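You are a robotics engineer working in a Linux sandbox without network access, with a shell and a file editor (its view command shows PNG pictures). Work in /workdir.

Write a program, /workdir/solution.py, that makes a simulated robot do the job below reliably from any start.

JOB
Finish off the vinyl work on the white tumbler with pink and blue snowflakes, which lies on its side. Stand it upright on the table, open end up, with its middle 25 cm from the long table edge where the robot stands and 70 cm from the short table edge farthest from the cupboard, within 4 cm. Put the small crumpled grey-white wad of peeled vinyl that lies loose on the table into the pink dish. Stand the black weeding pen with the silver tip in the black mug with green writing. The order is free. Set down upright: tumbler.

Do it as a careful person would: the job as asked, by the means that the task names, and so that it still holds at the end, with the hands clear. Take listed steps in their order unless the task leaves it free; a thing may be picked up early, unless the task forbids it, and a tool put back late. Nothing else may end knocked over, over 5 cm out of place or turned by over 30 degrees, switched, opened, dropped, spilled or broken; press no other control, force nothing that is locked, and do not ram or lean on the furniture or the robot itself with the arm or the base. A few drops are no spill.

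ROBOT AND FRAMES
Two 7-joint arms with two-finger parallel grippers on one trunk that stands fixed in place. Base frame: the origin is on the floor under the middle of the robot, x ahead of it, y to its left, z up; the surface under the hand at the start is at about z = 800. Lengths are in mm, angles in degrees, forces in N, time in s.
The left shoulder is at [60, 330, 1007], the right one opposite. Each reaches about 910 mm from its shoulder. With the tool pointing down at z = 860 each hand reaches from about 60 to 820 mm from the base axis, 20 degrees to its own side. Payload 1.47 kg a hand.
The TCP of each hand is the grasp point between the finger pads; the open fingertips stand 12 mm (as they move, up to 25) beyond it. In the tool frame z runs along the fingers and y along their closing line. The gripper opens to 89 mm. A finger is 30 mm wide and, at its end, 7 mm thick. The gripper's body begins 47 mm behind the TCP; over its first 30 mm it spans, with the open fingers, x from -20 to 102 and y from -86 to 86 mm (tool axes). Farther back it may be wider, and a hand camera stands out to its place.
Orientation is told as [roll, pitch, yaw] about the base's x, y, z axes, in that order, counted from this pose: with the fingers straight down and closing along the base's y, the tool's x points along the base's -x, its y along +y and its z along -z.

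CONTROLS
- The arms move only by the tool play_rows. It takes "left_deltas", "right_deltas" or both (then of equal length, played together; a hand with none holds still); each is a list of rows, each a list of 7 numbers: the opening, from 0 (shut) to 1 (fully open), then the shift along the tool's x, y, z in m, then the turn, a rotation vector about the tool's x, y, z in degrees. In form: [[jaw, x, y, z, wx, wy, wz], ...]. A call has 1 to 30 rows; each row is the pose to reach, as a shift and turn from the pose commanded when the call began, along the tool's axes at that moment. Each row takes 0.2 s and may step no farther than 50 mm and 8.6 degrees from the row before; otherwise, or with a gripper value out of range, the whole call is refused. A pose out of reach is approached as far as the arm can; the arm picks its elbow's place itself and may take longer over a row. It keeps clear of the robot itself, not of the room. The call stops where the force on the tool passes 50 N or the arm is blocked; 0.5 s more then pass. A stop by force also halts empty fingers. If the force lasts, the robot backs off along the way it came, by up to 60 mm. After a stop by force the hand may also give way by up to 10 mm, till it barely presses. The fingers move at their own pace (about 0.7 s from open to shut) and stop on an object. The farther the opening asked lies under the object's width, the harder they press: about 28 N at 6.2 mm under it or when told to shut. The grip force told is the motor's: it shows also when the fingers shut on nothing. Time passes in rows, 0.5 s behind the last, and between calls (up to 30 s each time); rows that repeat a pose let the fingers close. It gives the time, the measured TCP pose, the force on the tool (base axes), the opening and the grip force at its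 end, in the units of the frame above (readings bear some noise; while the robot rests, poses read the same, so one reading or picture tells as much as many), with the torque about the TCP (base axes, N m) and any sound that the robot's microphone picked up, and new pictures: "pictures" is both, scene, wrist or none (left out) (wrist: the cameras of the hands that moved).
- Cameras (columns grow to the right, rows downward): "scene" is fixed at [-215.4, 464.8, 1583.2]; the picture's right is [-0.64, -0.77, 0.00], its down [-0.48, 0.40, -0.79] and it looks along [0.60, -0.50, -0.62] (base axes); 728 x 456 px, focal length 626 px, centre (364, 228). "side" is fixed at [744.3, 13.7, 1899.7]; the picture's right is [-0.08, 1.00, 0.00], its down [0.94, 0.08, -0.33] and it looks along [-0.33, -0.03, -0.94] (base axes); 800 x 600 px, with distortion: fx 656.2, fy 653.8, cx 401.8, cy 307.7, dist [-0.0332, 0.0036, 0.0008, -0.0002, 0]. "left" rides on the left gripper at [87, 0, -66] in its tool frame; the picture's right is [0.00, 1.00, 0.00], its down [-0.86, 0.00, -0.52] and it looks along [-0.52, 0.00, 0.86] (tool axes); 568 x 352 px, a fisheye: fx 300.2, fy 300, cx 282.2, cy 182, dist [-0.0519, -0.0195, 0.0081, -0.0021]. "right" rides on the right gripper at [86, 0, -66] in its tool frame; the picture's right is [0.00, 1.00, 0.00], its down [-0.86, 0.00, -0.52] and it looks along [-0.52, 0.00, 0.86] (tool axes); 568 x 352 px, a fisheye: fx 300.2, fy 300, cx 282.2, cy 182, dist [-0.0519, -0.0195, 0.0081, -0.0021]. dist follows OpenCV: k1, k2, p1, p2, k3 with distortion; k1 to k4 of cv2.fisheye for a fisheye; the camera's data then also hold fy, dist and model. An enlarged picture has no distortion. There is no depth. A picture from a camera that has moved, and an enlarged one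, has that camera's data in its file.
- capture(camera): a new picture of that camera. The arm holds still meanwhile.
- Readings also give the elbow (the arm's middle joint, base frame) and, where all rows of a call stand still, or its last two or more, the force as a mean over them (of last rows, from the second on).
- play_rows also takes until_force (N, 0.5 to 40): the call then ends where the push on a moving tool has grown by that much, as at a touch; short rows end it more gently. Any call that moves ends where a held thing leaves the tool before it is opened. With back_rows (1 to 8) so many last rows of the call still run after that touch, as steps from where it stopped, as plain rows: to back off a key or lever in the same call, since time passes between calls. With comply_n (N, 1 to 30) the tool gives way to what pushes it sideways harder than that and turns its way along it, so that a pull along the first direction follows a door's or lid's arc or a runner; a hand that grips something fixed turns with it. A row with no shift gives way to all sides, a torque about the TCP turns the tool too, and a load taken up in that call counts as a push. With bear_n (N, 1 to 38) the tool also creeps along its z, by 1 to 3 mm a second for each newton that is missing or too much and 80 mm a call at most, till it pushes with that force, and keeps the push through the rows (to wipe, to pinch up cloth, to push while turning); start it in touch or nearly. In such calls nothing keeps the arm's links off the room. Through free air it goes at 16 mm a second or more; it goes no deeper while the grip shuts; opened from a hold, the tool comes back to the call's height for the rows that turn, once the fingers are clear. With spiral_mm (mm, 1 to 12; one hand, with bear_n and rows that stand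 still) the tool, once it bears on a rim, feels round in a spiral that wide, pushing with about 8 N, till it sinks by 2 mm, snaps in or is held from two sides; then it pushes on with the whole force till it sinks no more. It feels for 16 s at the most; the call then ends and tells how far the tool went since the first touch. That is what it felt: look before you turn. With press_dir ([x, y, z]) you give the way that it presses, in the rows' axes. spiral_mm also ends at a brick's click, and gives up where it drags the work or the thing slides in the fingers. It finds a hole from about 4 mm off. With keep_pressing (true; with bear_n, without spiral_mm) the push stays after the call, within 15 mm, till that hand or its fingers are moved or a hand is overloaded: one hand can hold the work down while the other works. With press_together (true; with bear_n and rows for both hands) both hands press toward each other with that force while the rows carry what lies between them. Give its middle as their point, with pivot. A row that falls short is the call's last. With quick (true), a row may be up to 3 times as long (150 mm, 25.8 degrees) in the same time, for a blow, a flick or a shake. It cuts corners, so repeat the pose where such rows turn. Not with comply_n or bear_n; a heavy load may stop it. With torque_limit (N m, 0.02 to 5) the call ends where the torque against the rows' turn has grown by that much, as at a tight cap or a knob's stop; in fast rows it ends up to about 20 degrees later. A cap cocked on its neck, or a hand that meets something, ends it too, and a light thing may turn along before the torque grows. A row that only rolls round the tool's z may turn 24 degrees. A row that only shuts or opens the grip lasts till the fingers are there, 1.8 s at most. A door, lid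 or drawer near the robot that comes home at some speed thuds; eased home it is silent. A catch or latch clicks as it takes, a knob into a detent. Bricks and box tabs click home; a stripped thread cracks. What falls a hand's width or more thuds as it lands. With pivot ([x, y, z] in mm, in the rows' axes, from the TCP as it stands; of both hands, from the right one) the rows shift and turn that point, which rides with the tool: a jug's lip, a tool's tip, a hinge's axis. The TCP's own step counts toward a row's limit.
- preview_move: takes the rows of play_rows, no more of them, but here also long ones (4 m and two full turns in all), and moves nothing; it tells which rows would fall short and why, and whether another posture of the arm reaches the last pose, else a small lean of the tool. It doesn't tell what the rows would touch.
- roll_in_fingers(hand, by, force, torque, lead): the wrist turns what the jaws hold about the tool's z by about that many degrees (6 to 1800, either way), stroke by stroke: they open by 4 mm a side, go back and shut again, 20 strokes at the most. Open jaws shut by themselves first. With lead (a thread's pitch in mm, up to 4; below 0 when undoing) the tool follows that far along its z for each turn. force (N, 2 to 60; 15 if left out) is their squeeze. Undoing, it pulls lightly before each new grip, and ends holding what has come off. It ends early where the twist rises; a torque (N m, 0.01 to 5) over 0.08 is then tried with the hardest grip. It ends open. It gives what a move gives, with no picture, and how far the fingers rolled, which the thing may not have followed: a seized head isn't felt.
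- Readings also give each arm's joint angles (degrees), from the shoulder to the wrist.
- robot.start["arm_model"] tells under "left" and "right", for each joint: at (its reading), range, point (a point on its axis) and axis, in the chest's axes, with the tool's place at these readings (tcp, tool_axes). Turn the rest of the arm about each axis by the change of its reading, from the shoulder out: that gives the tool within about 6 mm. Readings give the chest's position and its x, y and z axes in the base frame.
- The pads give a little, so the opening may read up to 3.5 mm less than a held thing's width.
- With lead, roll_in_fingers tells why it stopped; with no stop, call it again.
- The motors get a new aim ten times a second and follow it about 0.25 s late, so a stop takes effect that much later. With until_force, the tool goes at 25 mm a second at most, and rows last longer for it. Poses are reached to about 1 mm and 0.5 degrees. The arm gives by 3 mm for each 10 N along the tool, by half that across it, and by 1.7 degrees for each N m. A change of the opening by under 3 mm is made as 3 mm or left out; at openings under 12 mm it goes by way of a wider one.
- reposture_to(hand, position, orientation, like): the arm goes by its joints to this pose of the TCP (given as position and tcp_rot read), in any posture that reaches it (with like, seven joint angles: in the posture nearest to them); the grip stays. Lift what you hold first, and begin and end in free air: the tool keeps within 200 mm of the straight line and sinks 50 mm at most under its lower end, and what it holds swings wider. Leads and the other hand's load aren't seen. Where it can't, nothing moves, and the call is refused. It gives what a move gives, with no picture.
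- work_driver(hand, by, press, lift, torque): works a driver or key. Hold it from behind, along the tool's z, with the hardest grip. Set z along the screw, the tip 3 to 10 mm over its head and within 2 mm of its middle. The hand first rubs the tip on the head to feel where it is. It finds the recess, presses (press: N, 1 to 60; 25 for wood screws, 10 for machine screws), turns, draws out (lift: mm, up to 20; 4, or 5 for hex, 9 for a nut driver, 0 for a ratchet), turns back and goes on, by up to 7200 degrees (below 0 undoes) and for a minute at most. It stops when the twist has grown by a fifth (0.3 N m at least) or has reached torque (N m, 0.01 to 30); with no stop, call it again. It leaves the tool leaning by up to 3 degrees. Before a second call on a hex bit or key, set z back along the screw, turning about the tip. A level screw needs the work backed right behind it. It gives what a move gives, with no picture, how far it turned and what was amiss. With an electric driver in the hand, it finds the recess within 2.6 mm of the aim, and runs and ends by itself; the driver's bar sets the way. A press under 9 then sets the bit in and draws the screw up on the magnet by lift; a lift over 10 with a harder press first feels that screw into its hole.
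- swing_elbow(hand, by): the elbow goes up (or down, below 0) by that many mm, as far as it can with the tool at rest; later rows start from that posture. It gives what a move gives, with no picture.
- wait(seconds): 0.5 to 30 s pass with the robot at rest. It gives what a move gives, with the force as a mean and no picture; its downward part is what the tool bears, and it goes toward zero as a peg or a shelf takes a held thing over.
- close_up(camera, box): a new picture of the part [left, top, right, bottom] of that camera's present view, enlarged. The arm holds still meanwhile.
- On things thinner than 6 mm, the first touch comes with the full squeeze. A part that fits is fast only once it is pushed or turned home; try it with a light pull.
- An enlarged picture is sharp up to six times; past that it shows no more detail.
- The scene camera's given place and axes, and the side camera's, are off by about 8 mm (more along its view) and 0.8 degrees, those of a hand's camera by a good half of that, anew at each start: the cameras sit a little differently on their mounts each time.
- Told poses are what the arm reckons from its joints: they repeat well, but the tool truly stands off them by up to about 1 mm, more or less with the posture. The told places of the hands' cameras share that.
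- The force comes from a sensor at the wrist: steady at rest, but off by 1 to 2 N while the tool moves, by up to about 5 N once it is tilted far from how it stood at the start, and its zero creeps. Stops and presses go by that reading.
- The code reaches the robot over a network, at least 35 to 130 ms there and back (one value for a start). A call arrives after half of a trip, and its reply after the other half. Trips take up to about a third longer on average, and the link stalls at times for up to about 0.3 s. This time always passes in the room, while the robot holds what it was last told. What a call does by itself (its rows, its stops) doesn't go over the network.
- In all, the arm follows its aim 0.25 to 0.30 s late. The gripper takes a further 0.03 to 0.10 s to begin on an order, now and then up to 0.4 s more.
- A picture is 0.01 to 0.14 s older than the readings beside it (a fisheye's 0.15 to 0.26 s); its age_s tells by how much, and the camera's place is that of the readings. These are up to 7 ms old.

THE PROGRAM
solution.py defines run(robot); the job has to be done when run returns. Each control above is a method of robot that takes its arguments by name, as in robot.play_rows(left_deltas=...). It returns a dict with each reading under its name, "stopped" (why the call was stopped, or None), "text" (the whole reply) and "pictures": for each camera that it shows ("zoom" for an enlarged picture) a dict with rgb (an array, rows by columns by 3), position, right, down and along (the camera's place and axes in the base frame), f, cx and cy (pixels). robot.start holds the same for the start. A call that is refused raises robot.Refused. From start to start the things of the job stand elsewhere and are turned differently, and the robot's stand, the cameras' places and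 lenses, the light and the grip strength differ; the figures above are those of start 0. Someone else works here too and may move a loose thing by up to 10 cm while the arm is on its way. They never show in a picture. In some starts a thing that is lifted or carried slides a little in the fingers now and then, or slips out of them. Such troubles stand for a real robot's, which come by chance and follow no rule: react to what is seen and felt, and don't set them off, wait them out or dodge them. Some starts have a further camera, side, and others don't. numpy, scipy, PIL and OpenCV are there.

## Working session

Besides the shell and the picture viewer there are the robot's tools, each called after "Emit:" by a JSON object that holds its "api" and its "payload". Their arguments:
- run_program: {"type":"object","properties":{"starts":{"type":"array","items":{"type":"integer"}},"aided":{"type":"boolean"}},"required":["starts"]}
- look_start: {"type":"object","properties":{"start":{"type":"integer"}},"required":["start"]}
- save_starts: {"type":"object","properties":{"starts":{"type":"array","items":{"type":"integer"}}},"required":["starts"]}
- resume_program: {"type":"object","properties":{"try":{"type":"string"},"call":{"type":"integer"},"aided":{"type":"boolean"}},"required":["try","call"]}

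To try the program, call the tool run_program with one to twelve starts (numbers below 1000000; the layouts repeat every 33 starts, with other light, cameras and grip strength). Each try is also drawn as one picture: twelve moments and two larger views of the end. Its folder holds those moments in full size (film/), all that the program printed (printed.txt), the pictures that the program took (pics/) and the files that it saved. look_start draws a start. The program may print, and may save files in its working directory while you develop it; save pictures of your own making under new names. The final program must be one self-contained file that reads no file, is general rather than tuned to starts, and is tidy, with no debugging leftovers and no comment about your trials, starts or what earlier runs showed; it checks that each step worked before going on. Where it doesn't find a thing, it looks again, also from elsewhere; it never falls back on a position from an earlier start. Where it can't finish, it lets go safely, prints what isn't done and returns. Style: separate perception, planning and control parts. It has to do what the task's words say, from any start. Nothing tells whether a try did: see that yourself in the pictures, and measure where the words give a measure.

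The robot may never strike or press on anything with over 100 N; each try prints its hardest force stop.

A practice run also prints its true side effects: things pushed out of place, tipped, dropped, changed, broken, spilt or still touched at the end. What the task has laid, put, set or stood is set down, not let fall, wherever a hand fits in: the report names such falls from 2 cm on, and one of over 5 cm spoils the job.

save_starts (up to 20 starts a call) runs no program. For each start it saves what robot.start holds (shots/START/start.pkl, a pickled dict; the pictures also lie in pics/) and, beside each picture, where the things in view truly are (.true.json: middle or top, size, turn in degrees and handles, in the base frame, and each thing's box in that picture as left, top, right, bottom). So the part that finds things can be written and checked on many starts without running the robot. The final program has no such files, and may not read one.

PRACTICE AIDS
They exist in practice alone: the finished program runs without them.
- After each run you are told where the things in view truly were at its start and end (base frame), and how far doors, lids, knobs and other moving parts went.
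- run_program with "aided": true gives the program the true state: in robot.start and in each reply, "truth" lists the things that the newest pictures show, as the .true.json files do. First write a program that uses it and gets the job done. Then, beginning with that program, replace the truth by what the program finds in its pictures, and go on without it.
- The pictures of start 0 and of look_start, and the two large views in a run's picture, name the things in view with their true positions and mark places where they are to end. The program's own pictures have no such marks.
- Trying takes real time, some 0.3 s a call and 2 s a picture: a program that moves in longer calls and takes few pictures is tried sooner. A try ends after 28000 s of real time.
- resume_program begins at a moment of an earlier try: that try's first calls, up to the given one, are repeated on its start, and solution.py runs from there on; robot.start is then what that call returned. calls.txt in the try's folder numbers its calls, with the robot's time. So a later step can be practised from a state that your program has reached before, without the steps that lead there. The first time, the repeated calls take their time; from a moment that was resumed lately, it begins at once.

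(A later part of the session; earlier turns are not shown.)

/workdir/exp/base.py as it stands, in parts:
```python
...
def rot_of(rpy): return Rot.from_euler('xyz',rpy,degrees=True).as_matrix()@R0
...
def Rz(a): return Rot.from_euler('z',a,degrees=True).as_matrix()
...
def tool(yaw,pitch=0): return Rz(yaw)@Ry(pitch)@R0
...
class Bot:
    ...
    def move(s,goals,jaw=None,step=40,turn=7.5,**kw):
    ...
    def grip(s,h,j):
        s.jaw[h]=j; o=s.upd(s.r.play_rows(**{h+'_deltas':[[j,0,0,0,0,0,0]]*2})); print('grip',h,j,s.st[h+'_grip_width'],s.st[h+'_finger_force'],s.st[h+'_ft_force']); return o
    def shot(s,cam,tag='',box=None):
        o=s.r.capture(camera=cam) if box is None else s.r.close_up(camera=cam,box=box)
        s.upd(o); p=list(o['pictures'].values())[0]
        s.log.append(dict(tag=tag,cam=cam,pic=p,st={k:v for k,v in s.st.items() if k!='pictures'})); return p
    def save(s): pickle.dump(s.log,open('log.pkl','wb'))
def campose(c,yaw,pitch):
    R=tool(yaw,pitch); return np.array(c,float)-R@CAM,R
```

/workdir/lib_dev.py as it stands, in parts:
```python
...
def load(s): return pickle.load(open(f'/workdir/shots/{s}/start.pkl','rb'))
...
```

View /workdir/dev/a.png

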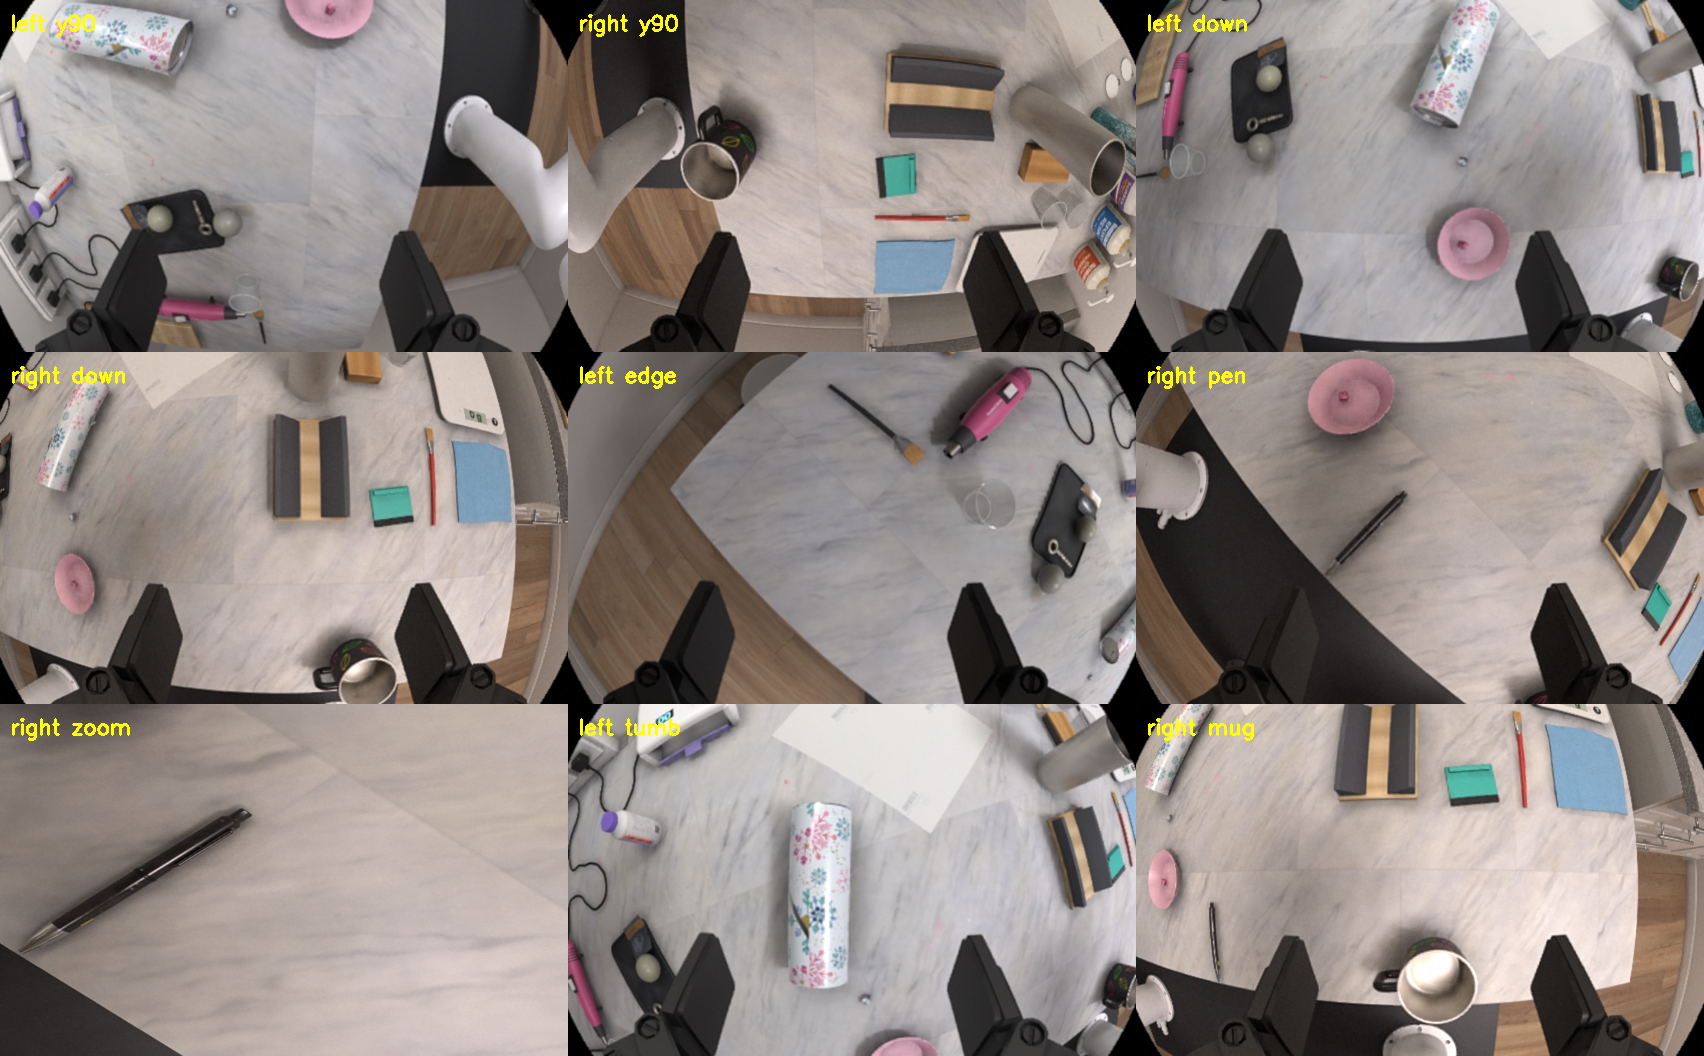

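```bash
cd /workdir; cat >> exp/base.py <<'E'
def project(p,P):
    P=np.asarray(P,float); d=P-p['position']; x=d@p['right']; y=d@p['down']; z=d@p['along']
    fy=p.get('fy',p['f'])
    if p.get('model')=='fisheye':
        r=np.hypot(x,y)+1e-9; t=np.arctan2(r,z); k=p['dist']; t2=t*t
        s=t*(1+t2*(k[0]+t2*(k[1]+t2*(k[2]+t2*k[3]))))/r
        return np.stack([p['f']*x*s+p['cx'],fy*y*s+p['cy']],-1)
    return np.stack([p['f']*x/z+p['cx'],fy*y/z+p['cy']],-1)
def box_at(p,P,half):
    u,v=project(p,P); h,w=p['rgb'].shape[:2]
    return [int(max(0,u-half)),int(max(0,v-half)),int(min(w,u+half)),int(min(h,v+half))]
def things(o,name): return [t for t in o['truth'] if t['name']==name]
E
cat > exp/e2.py <<'E'
def run(robot):
    b=Bot(robot)
    sc=robot.start['pictures']['scene']
    b.move({'left':([420,420,1130],tool(90,0)),'right':([420,-260,1130],tool(-90,0))})
    P=np.array([480,-80,950.])
    v=P+[0,0,80]-sc['position']; v/=np.linalg.norm(v)
    z=np.array([0,0,-1.]); z=z-(z@v)*v; z/=np.linalg.norm(z)
    R=np.column_stack([v,np.cross(z,v),z])
    b.move({'right':(P+[0,0,100],tool(-200,0)),'left':([420,600,1130],tool(180,0))})
    b.move({'right':(P,R)})
    for j in (1,0.8,0.45,0.15,0):
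        b.grip('right',j); b.shot('scene','g%g'%j,box_at(sc,P-z*100,130))
    R2=R@Rz(-90)
    b.move({'right':(P,R2)})
    b.shot('scene','gside',box_at(sc,P-z*100,130))
    b.grip('right',1)
    b.move({'right':([420,-260,1130],tool(-180,0))})
    c=np.array([638,163,837.]); a=np.array([np.cos(np.radians(-22)),np.sin(np.radians(-22)),0])
    for tag,cp,pitch in (('bot',c-a*290+[0,0,150],70),('open',c+a*190+[0,0,200],0),('open2',c+a*210+[0,0,130],-8)):
        b.move({'left':campose(cp+[0,0,100],158,min(pitch,30))})
        b.move({'left':campose(cp,158,pitch)})
        p=b.shot('left',tag); e=c+a*(102 if tag!='bot' else -102)
        b.shot('left',tag+'z',box_at(p,e,80))
    b.save()
E
cat exp/base.py exp/e2.py > solution.py
```

```text
(no output)
```

Emit:
{"api": "run_program", "payload": {"starts": [0]}}

```text
start 0: the program ran to its end; ended at 34 s after 29 calls; force stops 0; side effects: none; picture: runs/004_start0/film.png
truly, at the start (base frame, mm): snowflake tumbler middle [638.0, 163.0, 837.0], turned -112.0 degrees; craft table top [630.0, 150.0, 800.0], turned -90.0 degrees; vinyl wad middle [478.0, 158.0, 806.0], turned -44.0 degrees; scrap dish middle [357.0, 143.0, 815.0], turned 103.0 degrees; weeding pen middle [248.0, 9.0, 807.0], turned -90.0 degrees; steel mug middle [232.0, -333.0, 844.0], turned -161.0 degrees; vinyl overhang middle [542.0, 201.0, 836.0], its own corners [[538.0, 202.0, 800.0], [538.0, 202.0, 800.0], [546.0, 199.0, 800.0], [546.0, 199.0, 800.0]], 39% lying open; vinyl wad middle [353.0, 157.0, 811.0], turned 103.0 degrees; weeding pen button middle [315.0, 10.0, 806.0], slid to -0.0 (shut 0.0, open 5.0); resin ball middle [502.0, 479.0, 823.0], turned -90.0 degrees; tumbler cradle middle [545.0, -270.0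, 821.0], turned -90.0 degrees; eye bolt middle [550.0, 484.0, 808.0], turned 100.0 degrees
truly, at the end (base frame, mm): snowflake tumbler middle [638.0, 163.0, 837.0], turned -112.0 degrees; craft table top [630.0, 150.0, 800.0], turned -90.0 degrees; vinyl wad middle [478.0, 158.0, 806.0], turned -44.0 degrees; scrap dish middle [357.0, 143.0, 815.0], turned 103.0 degrees; weeding pen middle [248.0, 9.0, 807.0], turned -90.0 degrees; steel mug middle [232.0, -333.0, 844.0], turned -161.0 degrees; long vinyl strip middle [603.0, 149.0, 812.0], its own corners [[644.0, 120.0, 826.0], [550.0, 185.0, 802.0], [554.0, 189.0, 801.0], [645.0, 121.0, 821.0]], 100% lying open; vinyl overhang middle [542.0, 201.0, 836.0], its own corners [[538.0, 202.0, 800.0], [538.0, 202.0, 800.0], [546.0, 199.0, 800.0], [546.0, 199.0, 800.0]], 39% lying open; glue bottle cap middle [822.0, 396.0, 920.0], turned -90.0 degrees; vinyl sheet middle [843.0, -16.0, 800.0], its own corners [[663.0, -4.0, 800.0], [796.0, -190.0, 800.0], [1023.0, -27.0, 800.0], [889.0, 159.0, 800.0]], 100% lying open; UV lamp key middle [973.0, 245.0, 879.0], slid to -0.0 (shut 0.0, open 2.0); glue bottle middle [822.0, 396.0, 862.0], turned -90.0 degrees; tumbler cradle middle [545.0, -270.0, 821.0], turned -90.0 degrees; vinyl squeegee middle [490.0, -401.0, 805.0], turned -82.0 degrees; blank tumbler middle [695.0, -275.0, 902.0], turned -90.0 degrees; UV lamp middle [1003.0, 285.0, 839.0], turned -90.0 degrees
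truly, parts that move: weeding pen button slides from 0 (shut) to 5 (open) mm: -0 at the start, -0 to -0 on the way, -0 at the end; heat gun switch turns from -12 (shut) to 12 (open) degrees: -12 at the start, -12 to -12 on the way, -12 at the end; UV lamp key slides from 0 (shut) to 2 (open) mm: -0 at the start, -0 to -0 on the way, -0 at the end; UV lamp tray slides from 0 (shut) to 85 (open) mm: 0 at the start, 0 to 0 on the way, 0 at the end
move left [ 420  420 1130] err [0.  0.3 0.3] 0.3 q [48.1, -30.9, -44.0, 108.4, -20.7, 94.6, -83.2] F [0.2, -0.3, 0.1] w 88.8 None
move right [ 420 -260 1130] err [-0.3 -0.8  0.1] 0.2 q [16.4, -20.5, -4.3, 110.5, -1.3, 89.7, -77.8] F [0.1, -0.1, -0.1] w 88.8 None
move right [ 480.  -80. 1050.] err [ 0.5  0.5 -0.9] 0.2 q [15.3, 2.0, 15.8, 101.1, -0.5, 76.9, 51.3] F [0.3, -0.3, 0.1] w 88.8 None
move left [ 420  600 1130] err [-0.2 -0.2  0.5] 0.3 q [28.2, -9.5, -58.7, 95.0, -8.1, 89.7, -30.0] F [-0.2, 0.4, 0.3] w 88.8 None
move right [480. -80. 950.] err [ 0.8 -0.8 -0.6] 0.2 q [7.9, 17.9, 12.0, 99.4, 23.2, 82.0, 50.9] F [0.1, 0.0, 0.0] w 88.8 None
grip right 1 88.8 0.1 [-0.2, 0.2, 0.0]
grip right 0.8 70.8 0.0 [-0.1, 0.1, 0.0]
grip right 0.45 40.0 0.1 [-0.1, 0.1, 0.1]
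grip right 0.15 12.7 0.1 [-0.2, -0.1, 0.1]
grip right 0 0.0 22.7 [-0.1, 0.1, 0.0]
move right [480. -80. 950.] err [-0.4 -0.2  0.4] 0.3 q [-0.3, 18.4, 21.7, 99.7, 20.5, 81.0, -37.1] F [0.2, 0.1, -0.1] w 0.0 None
grip right 1 88.8 0.2 [0.0, 0.1, 0.0]
move right [ 420 -260 1130] err [ 0.  -0.7 -0.9] 0.3 q [-9.6, -21.5, 15.6, 110.7, 5.9, 89.8, 4.9] F [0.1, 0.2, -0.5] w 88.8 None
move left [330. 287. 986.] err [ 0.5 -0.1  0.9] 0.2 q [22.8, -75.2, -19.2, 171.4, -17.6, 53.2, -2.4] F [0.3, 0.3, 0.5] w 88.8 None
move left [399. 260. 883.] err [-43.3  16.8  64.1] 25.0 q [41.9, -105.2, -63.9, 181.3, -80.2, 62.7, 23.3] F [0.4, 0.2, 0.2] w 88.8 None
move left [ 733.  124. 1071.] err [-35.9  14.2 -12.5] 4.4 q [175.2, -60.7, -93.6, 35.5, -70.2, 107.3, 11.4] F [0.2, -0.2, 0.2] w 88.8 None
move left [733. 124. 971.] err [-29.   15.   66.6] 3.7 q [175.2, -62.5, -94.1, 35.7, -70.5, 106.0, 11.3] F [0.0, 0.3, 0.2] w 88.8 None
move left [ 744.  120. 1014.] err [-39.8  18.6  23. ] 11.7 q [174.8, -62.6, -94.0, 36.3, -70.4, 105.8, 11.6] F [0.0, 0.0, 0.2] w 88.8 None
move left [744. 120. 914.] err [-38.2  17.1 111.8] 11.2 q [174.6, -63.4, -94.3, 37.3, -70.6, 105.2, 12.0] F [0.2, 0.0, 0.1] w 88.8 None
```

```bash
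cd /workdir; cat > dev/g.py <<'E'
import sys; sys.path.insert(0,'/workdir/exp')
from base import *
L=pickle.load(open('/workdir/runs/004_start0/log.pkl','rb'))
ims=[]
for e in L:
    if e['cam']!='scene': continue
    p=np.array(e['st']['right_position']);R=rot_of(e['st']['right_tcp_rot'])
    s=2.; u=np.arange(-130,130,1/s); v=np.arange(-240,40,1/s); U,V=np.meshgrid(u,v)
    ax=R[:,0] if e['tag']=='gside' else R[:,1]
    P=p+U[...,None]*ax+V[...,None]*R[:,2]
    m=project(e['pic'],P).astype(np.float32)
    im=cv2.remap(e['pic']['rgb'][...,::-1].copy(),m[...,0],m[...,1],cv2.INTER_LINEAR)
    im=(255*(im/255.)**0.6).astype(np.uint8)
    for k in range(-120,130,20): cv2.line(im,(int((k+130)*s),0),(int((k+130)*s),600),(0,200,0) if k else (0,0,255),1); cv2.putText(im,str(k),(int((k+130)*s),12),0,.35,(0,0,255),1)
    for k in range(-240,40,20): cv2.line(im,(0,int((k+240)*s)),(600,int((k+240)*s)),(0,200,0) if k else (0,0,255),1); cv2.putText(im,str(k),(0,int((k+240)*s)),0,.35,(0,0,255),1)
    ims.append(im)
cv2.imwrite('/workdir/dev/a.png',np.vstack([np.hstack(ims[i:i+3]) for i in range(0,6,3)]))
ims=[cv2.resize(e['pic']['rgb'][...,::-1],(int(352*e['pic']['rgb'].shape[1]/e['pic']['rgb'].shape[0]),352)) for e in L if e['cam']=='left']
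cv2.imwrite('/workdir/dev/b.png',np.vstack([np.hstack(ims[:2]),np.hstack(ims[2:4])]))
E
python3 dev/g.py
```

```text
(no output)
```

View /workdir/dev/a.png

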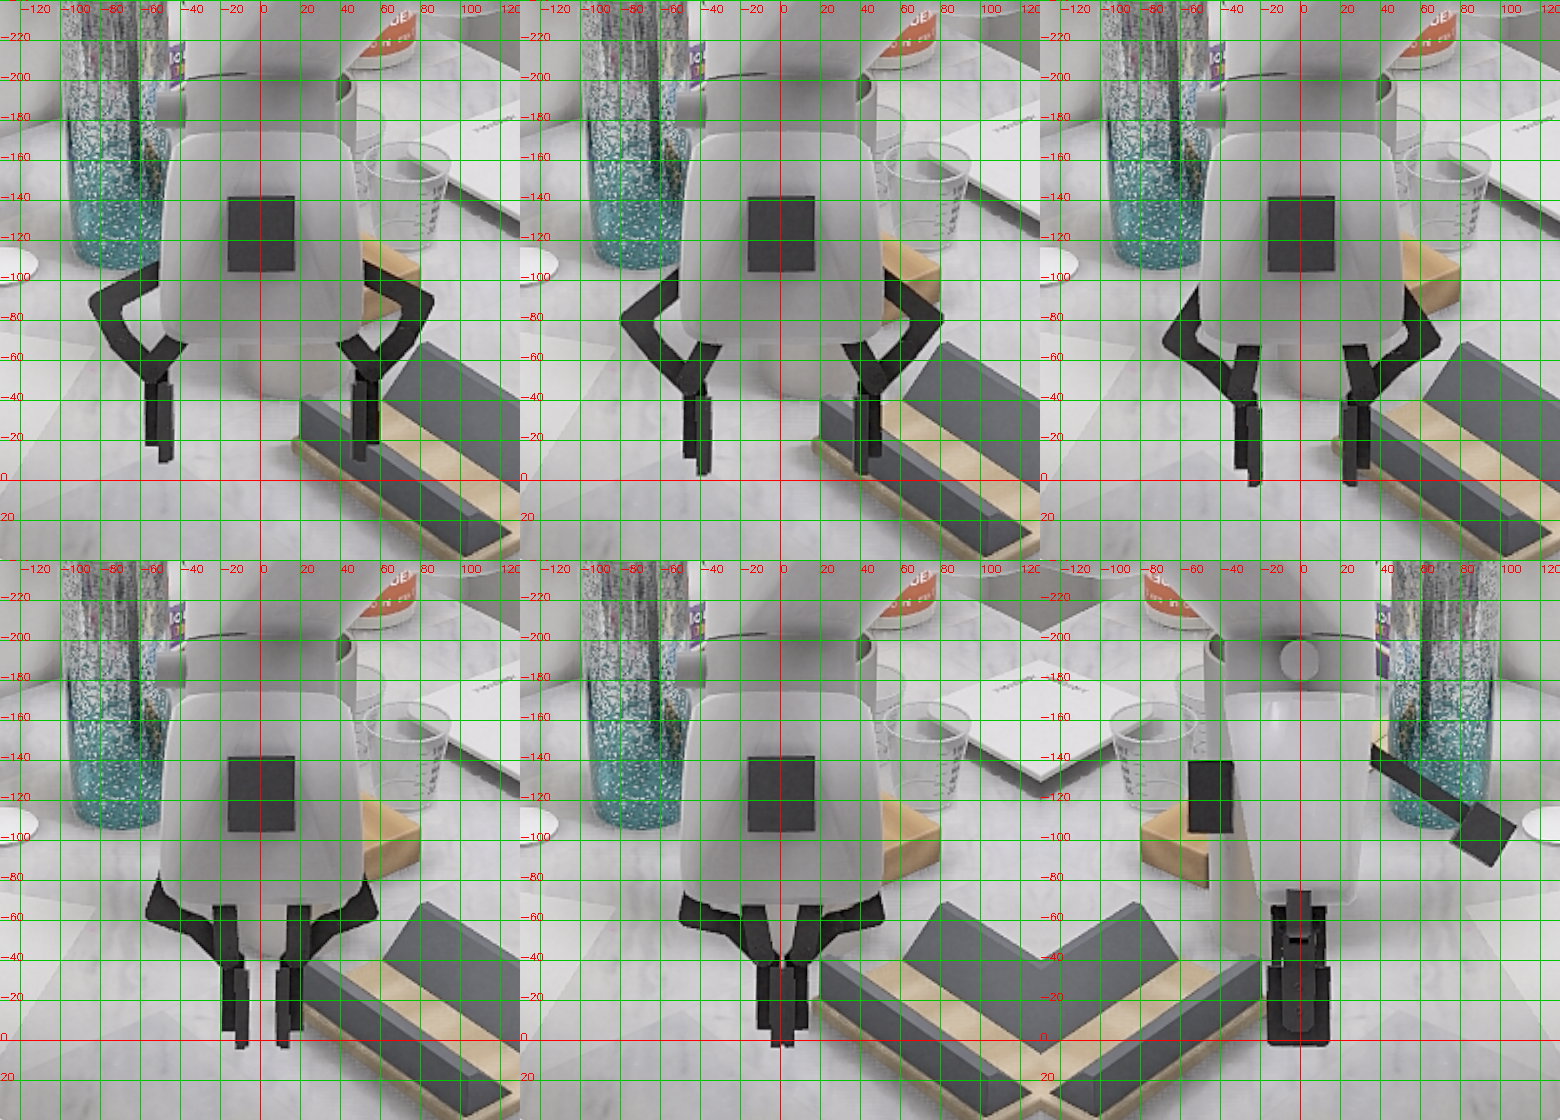

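View /workdir/dev/b.png

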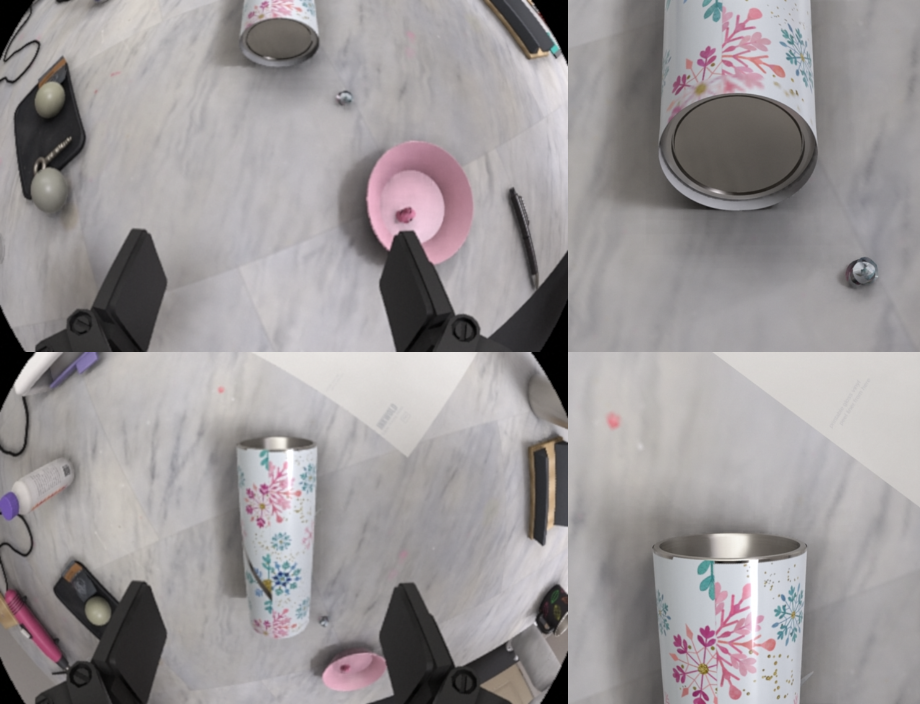

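```bash
cd /workdir; cat > src/00_head.py <<'E'
"""Finish the vinyl work: wad into the dish, pen into the mug, tumbler upright.

Parts: geometry helpers, perception (pictures to things), planning (things to
hand poses), control (hand poses to robot calls) and the job that ties them.
Lengths are in mm and angles in degrees, in the robot's base frame.
"""
import itertools
from dataclasses import dataclass, field

import cv2
import numpy as np
from scipy import ndimage
from scipy.optimize import least_squares
from scipy.spatial.transform import Rotation

SIDES = ("left", "right")
UP = np.array([0.0, 0.0, 1.0])

# The job.
FROM_LONG_EDGE = 250.0
FROM_SHORT_EDGE = 700.0
GOAL_TOLERANCE = 40.0

# The things.
NOMINAL_TABLE_Z = 800.0
TUMBLER_RADIUS, TUMBLER_LENGTH = 37.0, 205.0
DISH_RADIUS, DISH_HEIGHT, DISH_FLOOR_RADIUS, DISH_FLOOR = 54.0, 30.0, 33.0, 4.0
MUG_RADIUS, MUG_HEIGHT, MUG_FLOOR, MUG_HANDLE_REACH = 43.5, 89.0, 6.0, 77.0
PEN_RADIUS, PEN_LENGTH, PEN_CONE = 6.0, 136.0, 20.0
WAD_RADIUS, WAD_HEIGHT = 8.5, 12.0

# The hand.
FULL_OPENING = 88.8
TOOL_DOWN = np.diag([-1.0, 1.0, -1.0])
CAMERA_PLACE = np.array([87.0, 0.0, -66.0])
CAMERA_TILT = 31.0


# ---------------------------------------------------------------------------
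# Geometry
# ---------------------------------------------------------------------------

def unit(vector):
    vector = np.asarray(vector, float)
    return vector / np.linalg.norm(vector)


def heading(angle):
    """Level unit vector (or vectors) at the given angle from the base's x."""
    angle = np.radians(angle)
    return np.stack([np.cos(angle), np.sin(angle), np.zeros_like(angle)], -1)


def bearing(vector):
    return float(np.degrees(np.arctan2(vector[1], vector[0])))


def wrap(angle):
    return (angle + 180.0) % 360.0 - 180.0


def level_distance(a, b):
    return float(np.hypot(a[0] - b[0], a[1] - b[1]))


def at_height(point, z):
    return np.array([point[0], point[1], z], float)


def turn_about(axis, angle):
    return cv2.Rodrigues(np.asarray(axis, float) * np.radians(angle))[0]


def turn_between(first, second):
    """Rotation vector (degrees, base axes) that takes one frame to the other."""
    return Rotation.from_matrix(second @ first.T).as_rotvec(degrees=True)


def tool_axes(yaw, tilt=0.0):
    """Fingers down with the camera toward `yaw`, then tipped toward the camera."""
    return turn_about(UP, yaw + 180.0) @ turn_about([0, 1, 0], tilt) @ TOOL_DOWN


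@dataclass
class Pose:
    """Place and axes (as columns) of a tool."""
    p: np.ndarray
    axes: np.ndarray

    def shifted(self, shift):
        return Pose(self.p + shift, self.axes)

    def backed(self, distance):
        return self.shifted(-distance * self.axes[:, 2])

    def to_base(self, points):
        return self.p + np.asarray(points) @ self.axes.T

    def to_tool(self, points):
        return (np.asarray(points) - self.p) @ self.axes

    def steps_to(self, other, length, angle):
        """Poses along the straight way to `other`, no farther apart than given."""
        shift, turn = other.p - self.p, turn_between(self.axes, other.axes)
        count = max(1, int(np.ceil(max(np.linalg.norm(shift) / length,
                                       np.linalg.norm(turn) / angle))))
        return [Pose(self.p + shift * k / count, turn_about(turn, k / count) @ self.axes)
                for k in range(1, count + 1)]


E
cat > src/30_arm.py <<'E'
# ---------------------------------------------------------------------------
# Planning: the arm and the room
# ---------------------------------------------------------------------------

class Arm:
    """Kinematic model of one arm."""

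    def __init__(self, start, side):
        model = start["arm_model"][side]
        chest = np.array(start["chest axes"], float)
        origin = np.array(start["chest position"], float)
        self.known = np.array(model["at"], float)
        self.limits = np.array(model["range"], float)
        self.points = origin + np.array(model["point"]) @ chest
        self.axes = np.array([unit(axis) for axis in np.array(model["axis"]) @ chest])
        self.tool = Pose(origin + np.array(model["tcp"]) @ chest,
                         (np.array(model["tool_axes"]) @ chest).T)
        self.shoulder = self.points[0]

    def forward(self, joints):
        """The tool's pose and each joint's point and axis."""
        turn, shift = np.eye(3), np.zeros(3)
        points, axes = np.empty((7, 3)), np.empty((7, 3))
        for k in range(7):
            points[k], axes[k] = turn @ self.points[k] + shift, turn @ self.axes[k]
            turn = turn @ turn_about(self.axes[k], joints[k] - self.known[k])
            shift = points[k] - turn @ self.points[k]
        return Pose(turn @ self.tool.p + shift, turn @ self.tool.axes), points, axes

    def solve(self, pose, joints, rounds=8, fixed=None):
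        """Joint angles for the pose, by the least change from `joints`."""
        joints = np.array(joints, float)
        for _ in range(rounds):
            now, points, axes = self.forward(joints)
            miss = np.r_[(pose.p - now.p) / 300.0, np.radians(turn_between(now.axes, pose.axes))]
            size = np.linalg.norm(miss)
            if size < 2e-3:
                return joints
            jacobian = np.vstack([np.cross(axes, now.p - points).T / 300.0, axes.T])
            if fixed is not None:
                jacobian[:, fixed] = 0.0
            miss *= min(1.0, 0.5 / size)
            joints += np.degrees(jacobian.T @ np.linalg.solve(
                jacobian @ jacobian.T + 1e-3 * np.eye(6), miss))
        return None

    def room(self, joints):
        """Degrees left to the nearest joint limit or to the stretched elbow."""
        return float(min((joints - self.limits[:, 0]).min(), (self.limits[:, 1] - joints).min(),
                         170.0 - joints[3], 3.0 * (joints[3] - 28.0)))

    def posture(self, pose):
        """The elbow-up posture for a pose, or None where it is out of reach."""
        joints = np.array([0.0, -10.0, 0.0, 100.0, 0.0, 80.0, 0.0])
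        wrist = pose.backed(245.0).p - self.shoulder
        if np.linalg.norm(wrist) > 730.0:
            return None
        joints[0] = bearing(wrist) * np.sign(self.axes[0, 2])
        now, _, axes = self.forward(joints)
        joints[6] = turn_between(now.axes, pose.axes) @ axes[6]
        joints = self.solve(pose, joints, rounds=30, fixed=2)
        if joints is None:
            return None
        joints[[0, 4, 6]] = wrap(joints[[0, 4, 6]])
        return joints if self.room(joints) > 4.0 else None

    def follow(self, joints, poses):
        """Postures along a dense path, or None where the arm can't follow it."""
        postures = []
        for pose in poses:
            joints = self.solve(pose, joints)
            if joints is None or self.room(joints) < 4.0:
                return None
            postures.append(joints)
        return postures

    def spheres(self, joints):
        """Rows of x, y, z and radius that cover the wrist and the forearm."""
        _, points, _ = self.forward(joints)
        along = np.linspace(0.0, 1.0, 5)[:, None]
        return np.c_[points[4] + along * (points[3] - points[4]), np.full(5, 90.0)]


E
cat > dev/k.py <<'E'
import pickle,re,time
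exec(open('/workdir/src/00_head.py').read()); exec(open('/workdir/src/30_arm.py').read())
L=pickle.load(open('/workdir/runs/003_start0/log.pkl','rb'))
st=L[0]['st']
def pose(s,h): return Pose(np.array(s[h+'_position']),Rotation.from_euler('xyz',s[h+'_tcp_rot'],degrees=True).as_matrix()@TOOL_DOWN)
np.set_printoptions(precision=1,suppress=True,linewidth=150)
for h in SIDES:
    a=Arm(st,h); prev=st
    for e in L[2:]:
        if e['cam']!=h: continue
        s=e['st']; q=np.array(s[h+'_joint angles'])
        t=time.time(); r=a.follow(prev[h+'_joint angles'],pose(prev,h).steps_to(pose(s,h),50,10))
        print(h,e['tag'],'fk err',a.forward(q)[0].p-pose(s,h).p,'\n  real',q,'\n  pred',r and r[-1],'\n  nat ',a.posture(pose(s,h)),round(time.time()-t,3))
        prev=s
E
python3 dev/k.py
```

```text
left y90 fk err [-0.2 -0.  -0.2] 
  real [ 54.9 -25.3 -32.6 109.9 -13.2  92.  -65.6] 
  pred [ 55.7 -25.5 -33.1 109.9 -13.5  92.  -65.4] 
  nat  [ 11.  -20.2   0.  110.3   0.   90.1 -79.1] 0.01
left down fk err [0.1 0.1 0.5] 
  real [ 25.2 -44.5  -1.8 135.5 -15.3  60.6  27.9] 
  pred [ 25.8 -44.5  -2.2 135.5 -15.8  60.8  28.3] 
  nat  [ 22.4 -44.4   0.  135.6 -13.3  60.2  26.2] 0.012
left edge fk err [-0.1  0.9  0.6] 
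  real [  5.4 -43.5 -51.2 127.2 -40.   54.6  14.5] 
  pred [  4.2 -42.6 -50.6 127.4 -38.6  53.9  13.6] 
  nat  [-62.1 -23.4   0.  129.5  12.3  45.2 -23.6] 0.014
left tumb fk err [ 0.1 -0.5 -0. ] 
  real [ 43.5  -4.8 -23.8 112.3  -2.2  41.1   0.4] 
  pred [ 52.2  -5.3 -32.2 112.3  -3.5  41.1   1.2] 
  nat  [ 18.8  -4.4   0.  112.4   1.2  41.1  -2. ] 0.016
right y90 fk err [0.1 0.1 0.1] 
  real [ 16.4 -20.4  -4.4 110.5  -1.2  89.7 -77.9] 
  pred [ 16.7 -20.4  -4.6 110.6  -1.3  89.7 -77.7] 
  nat  [ 10.8 -20.4   0.  110.6   0.3  89.6 -79.4] 0.009
right down fk err [ 0.3 -0.3 -0.2] 
  real [ -4.7 -47.1  17.2 135.4   8.   59.8   8.5] 
  pred [ -4.7 -47.2  17.2 135.4   8.1  59.8   8.4] 
  nat  [ 22.5 -44.1   0.  135.2 -13.2  60.6  26.1] 0.012
right pen fk err [-0.   0.2  0.7] 
  real [ 27.6 -56.   21.7 154.8  23.4  49.2 -10.4] 
  pred [ 27.  -56.2  22.2 154.8  24.1  49.4 -10.9] 
  nat  [ 54.6 -51.9   0.  155.7  -7.2  46.1  13.4] 0.007
right zoom fk err [-0.   0.2  0.7] 
  real [ 27.6 -56.   21.7 154.8  23.4  49.2 -10.4] 
  pred [ 27.6 -56.   21.7 154.8  23.4  49.2 -10.4] 
  nat  [ 54.6 -51.9   0.  155.7  -7.2  46.1  13.4] 0.003
right mug fk err [0.1 0.3 0.1] 
  real [ -2.3 -74.2   0.8 154.7   2.3  68.4  -2.3] 
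  pred [ -1.8 -74.2   0.5 154.7   1.9  68.4  -1.9] 
  nat  [ -0.7 -74.2   0.  154.7   0.8  68.4  -0.9] 0.008
```

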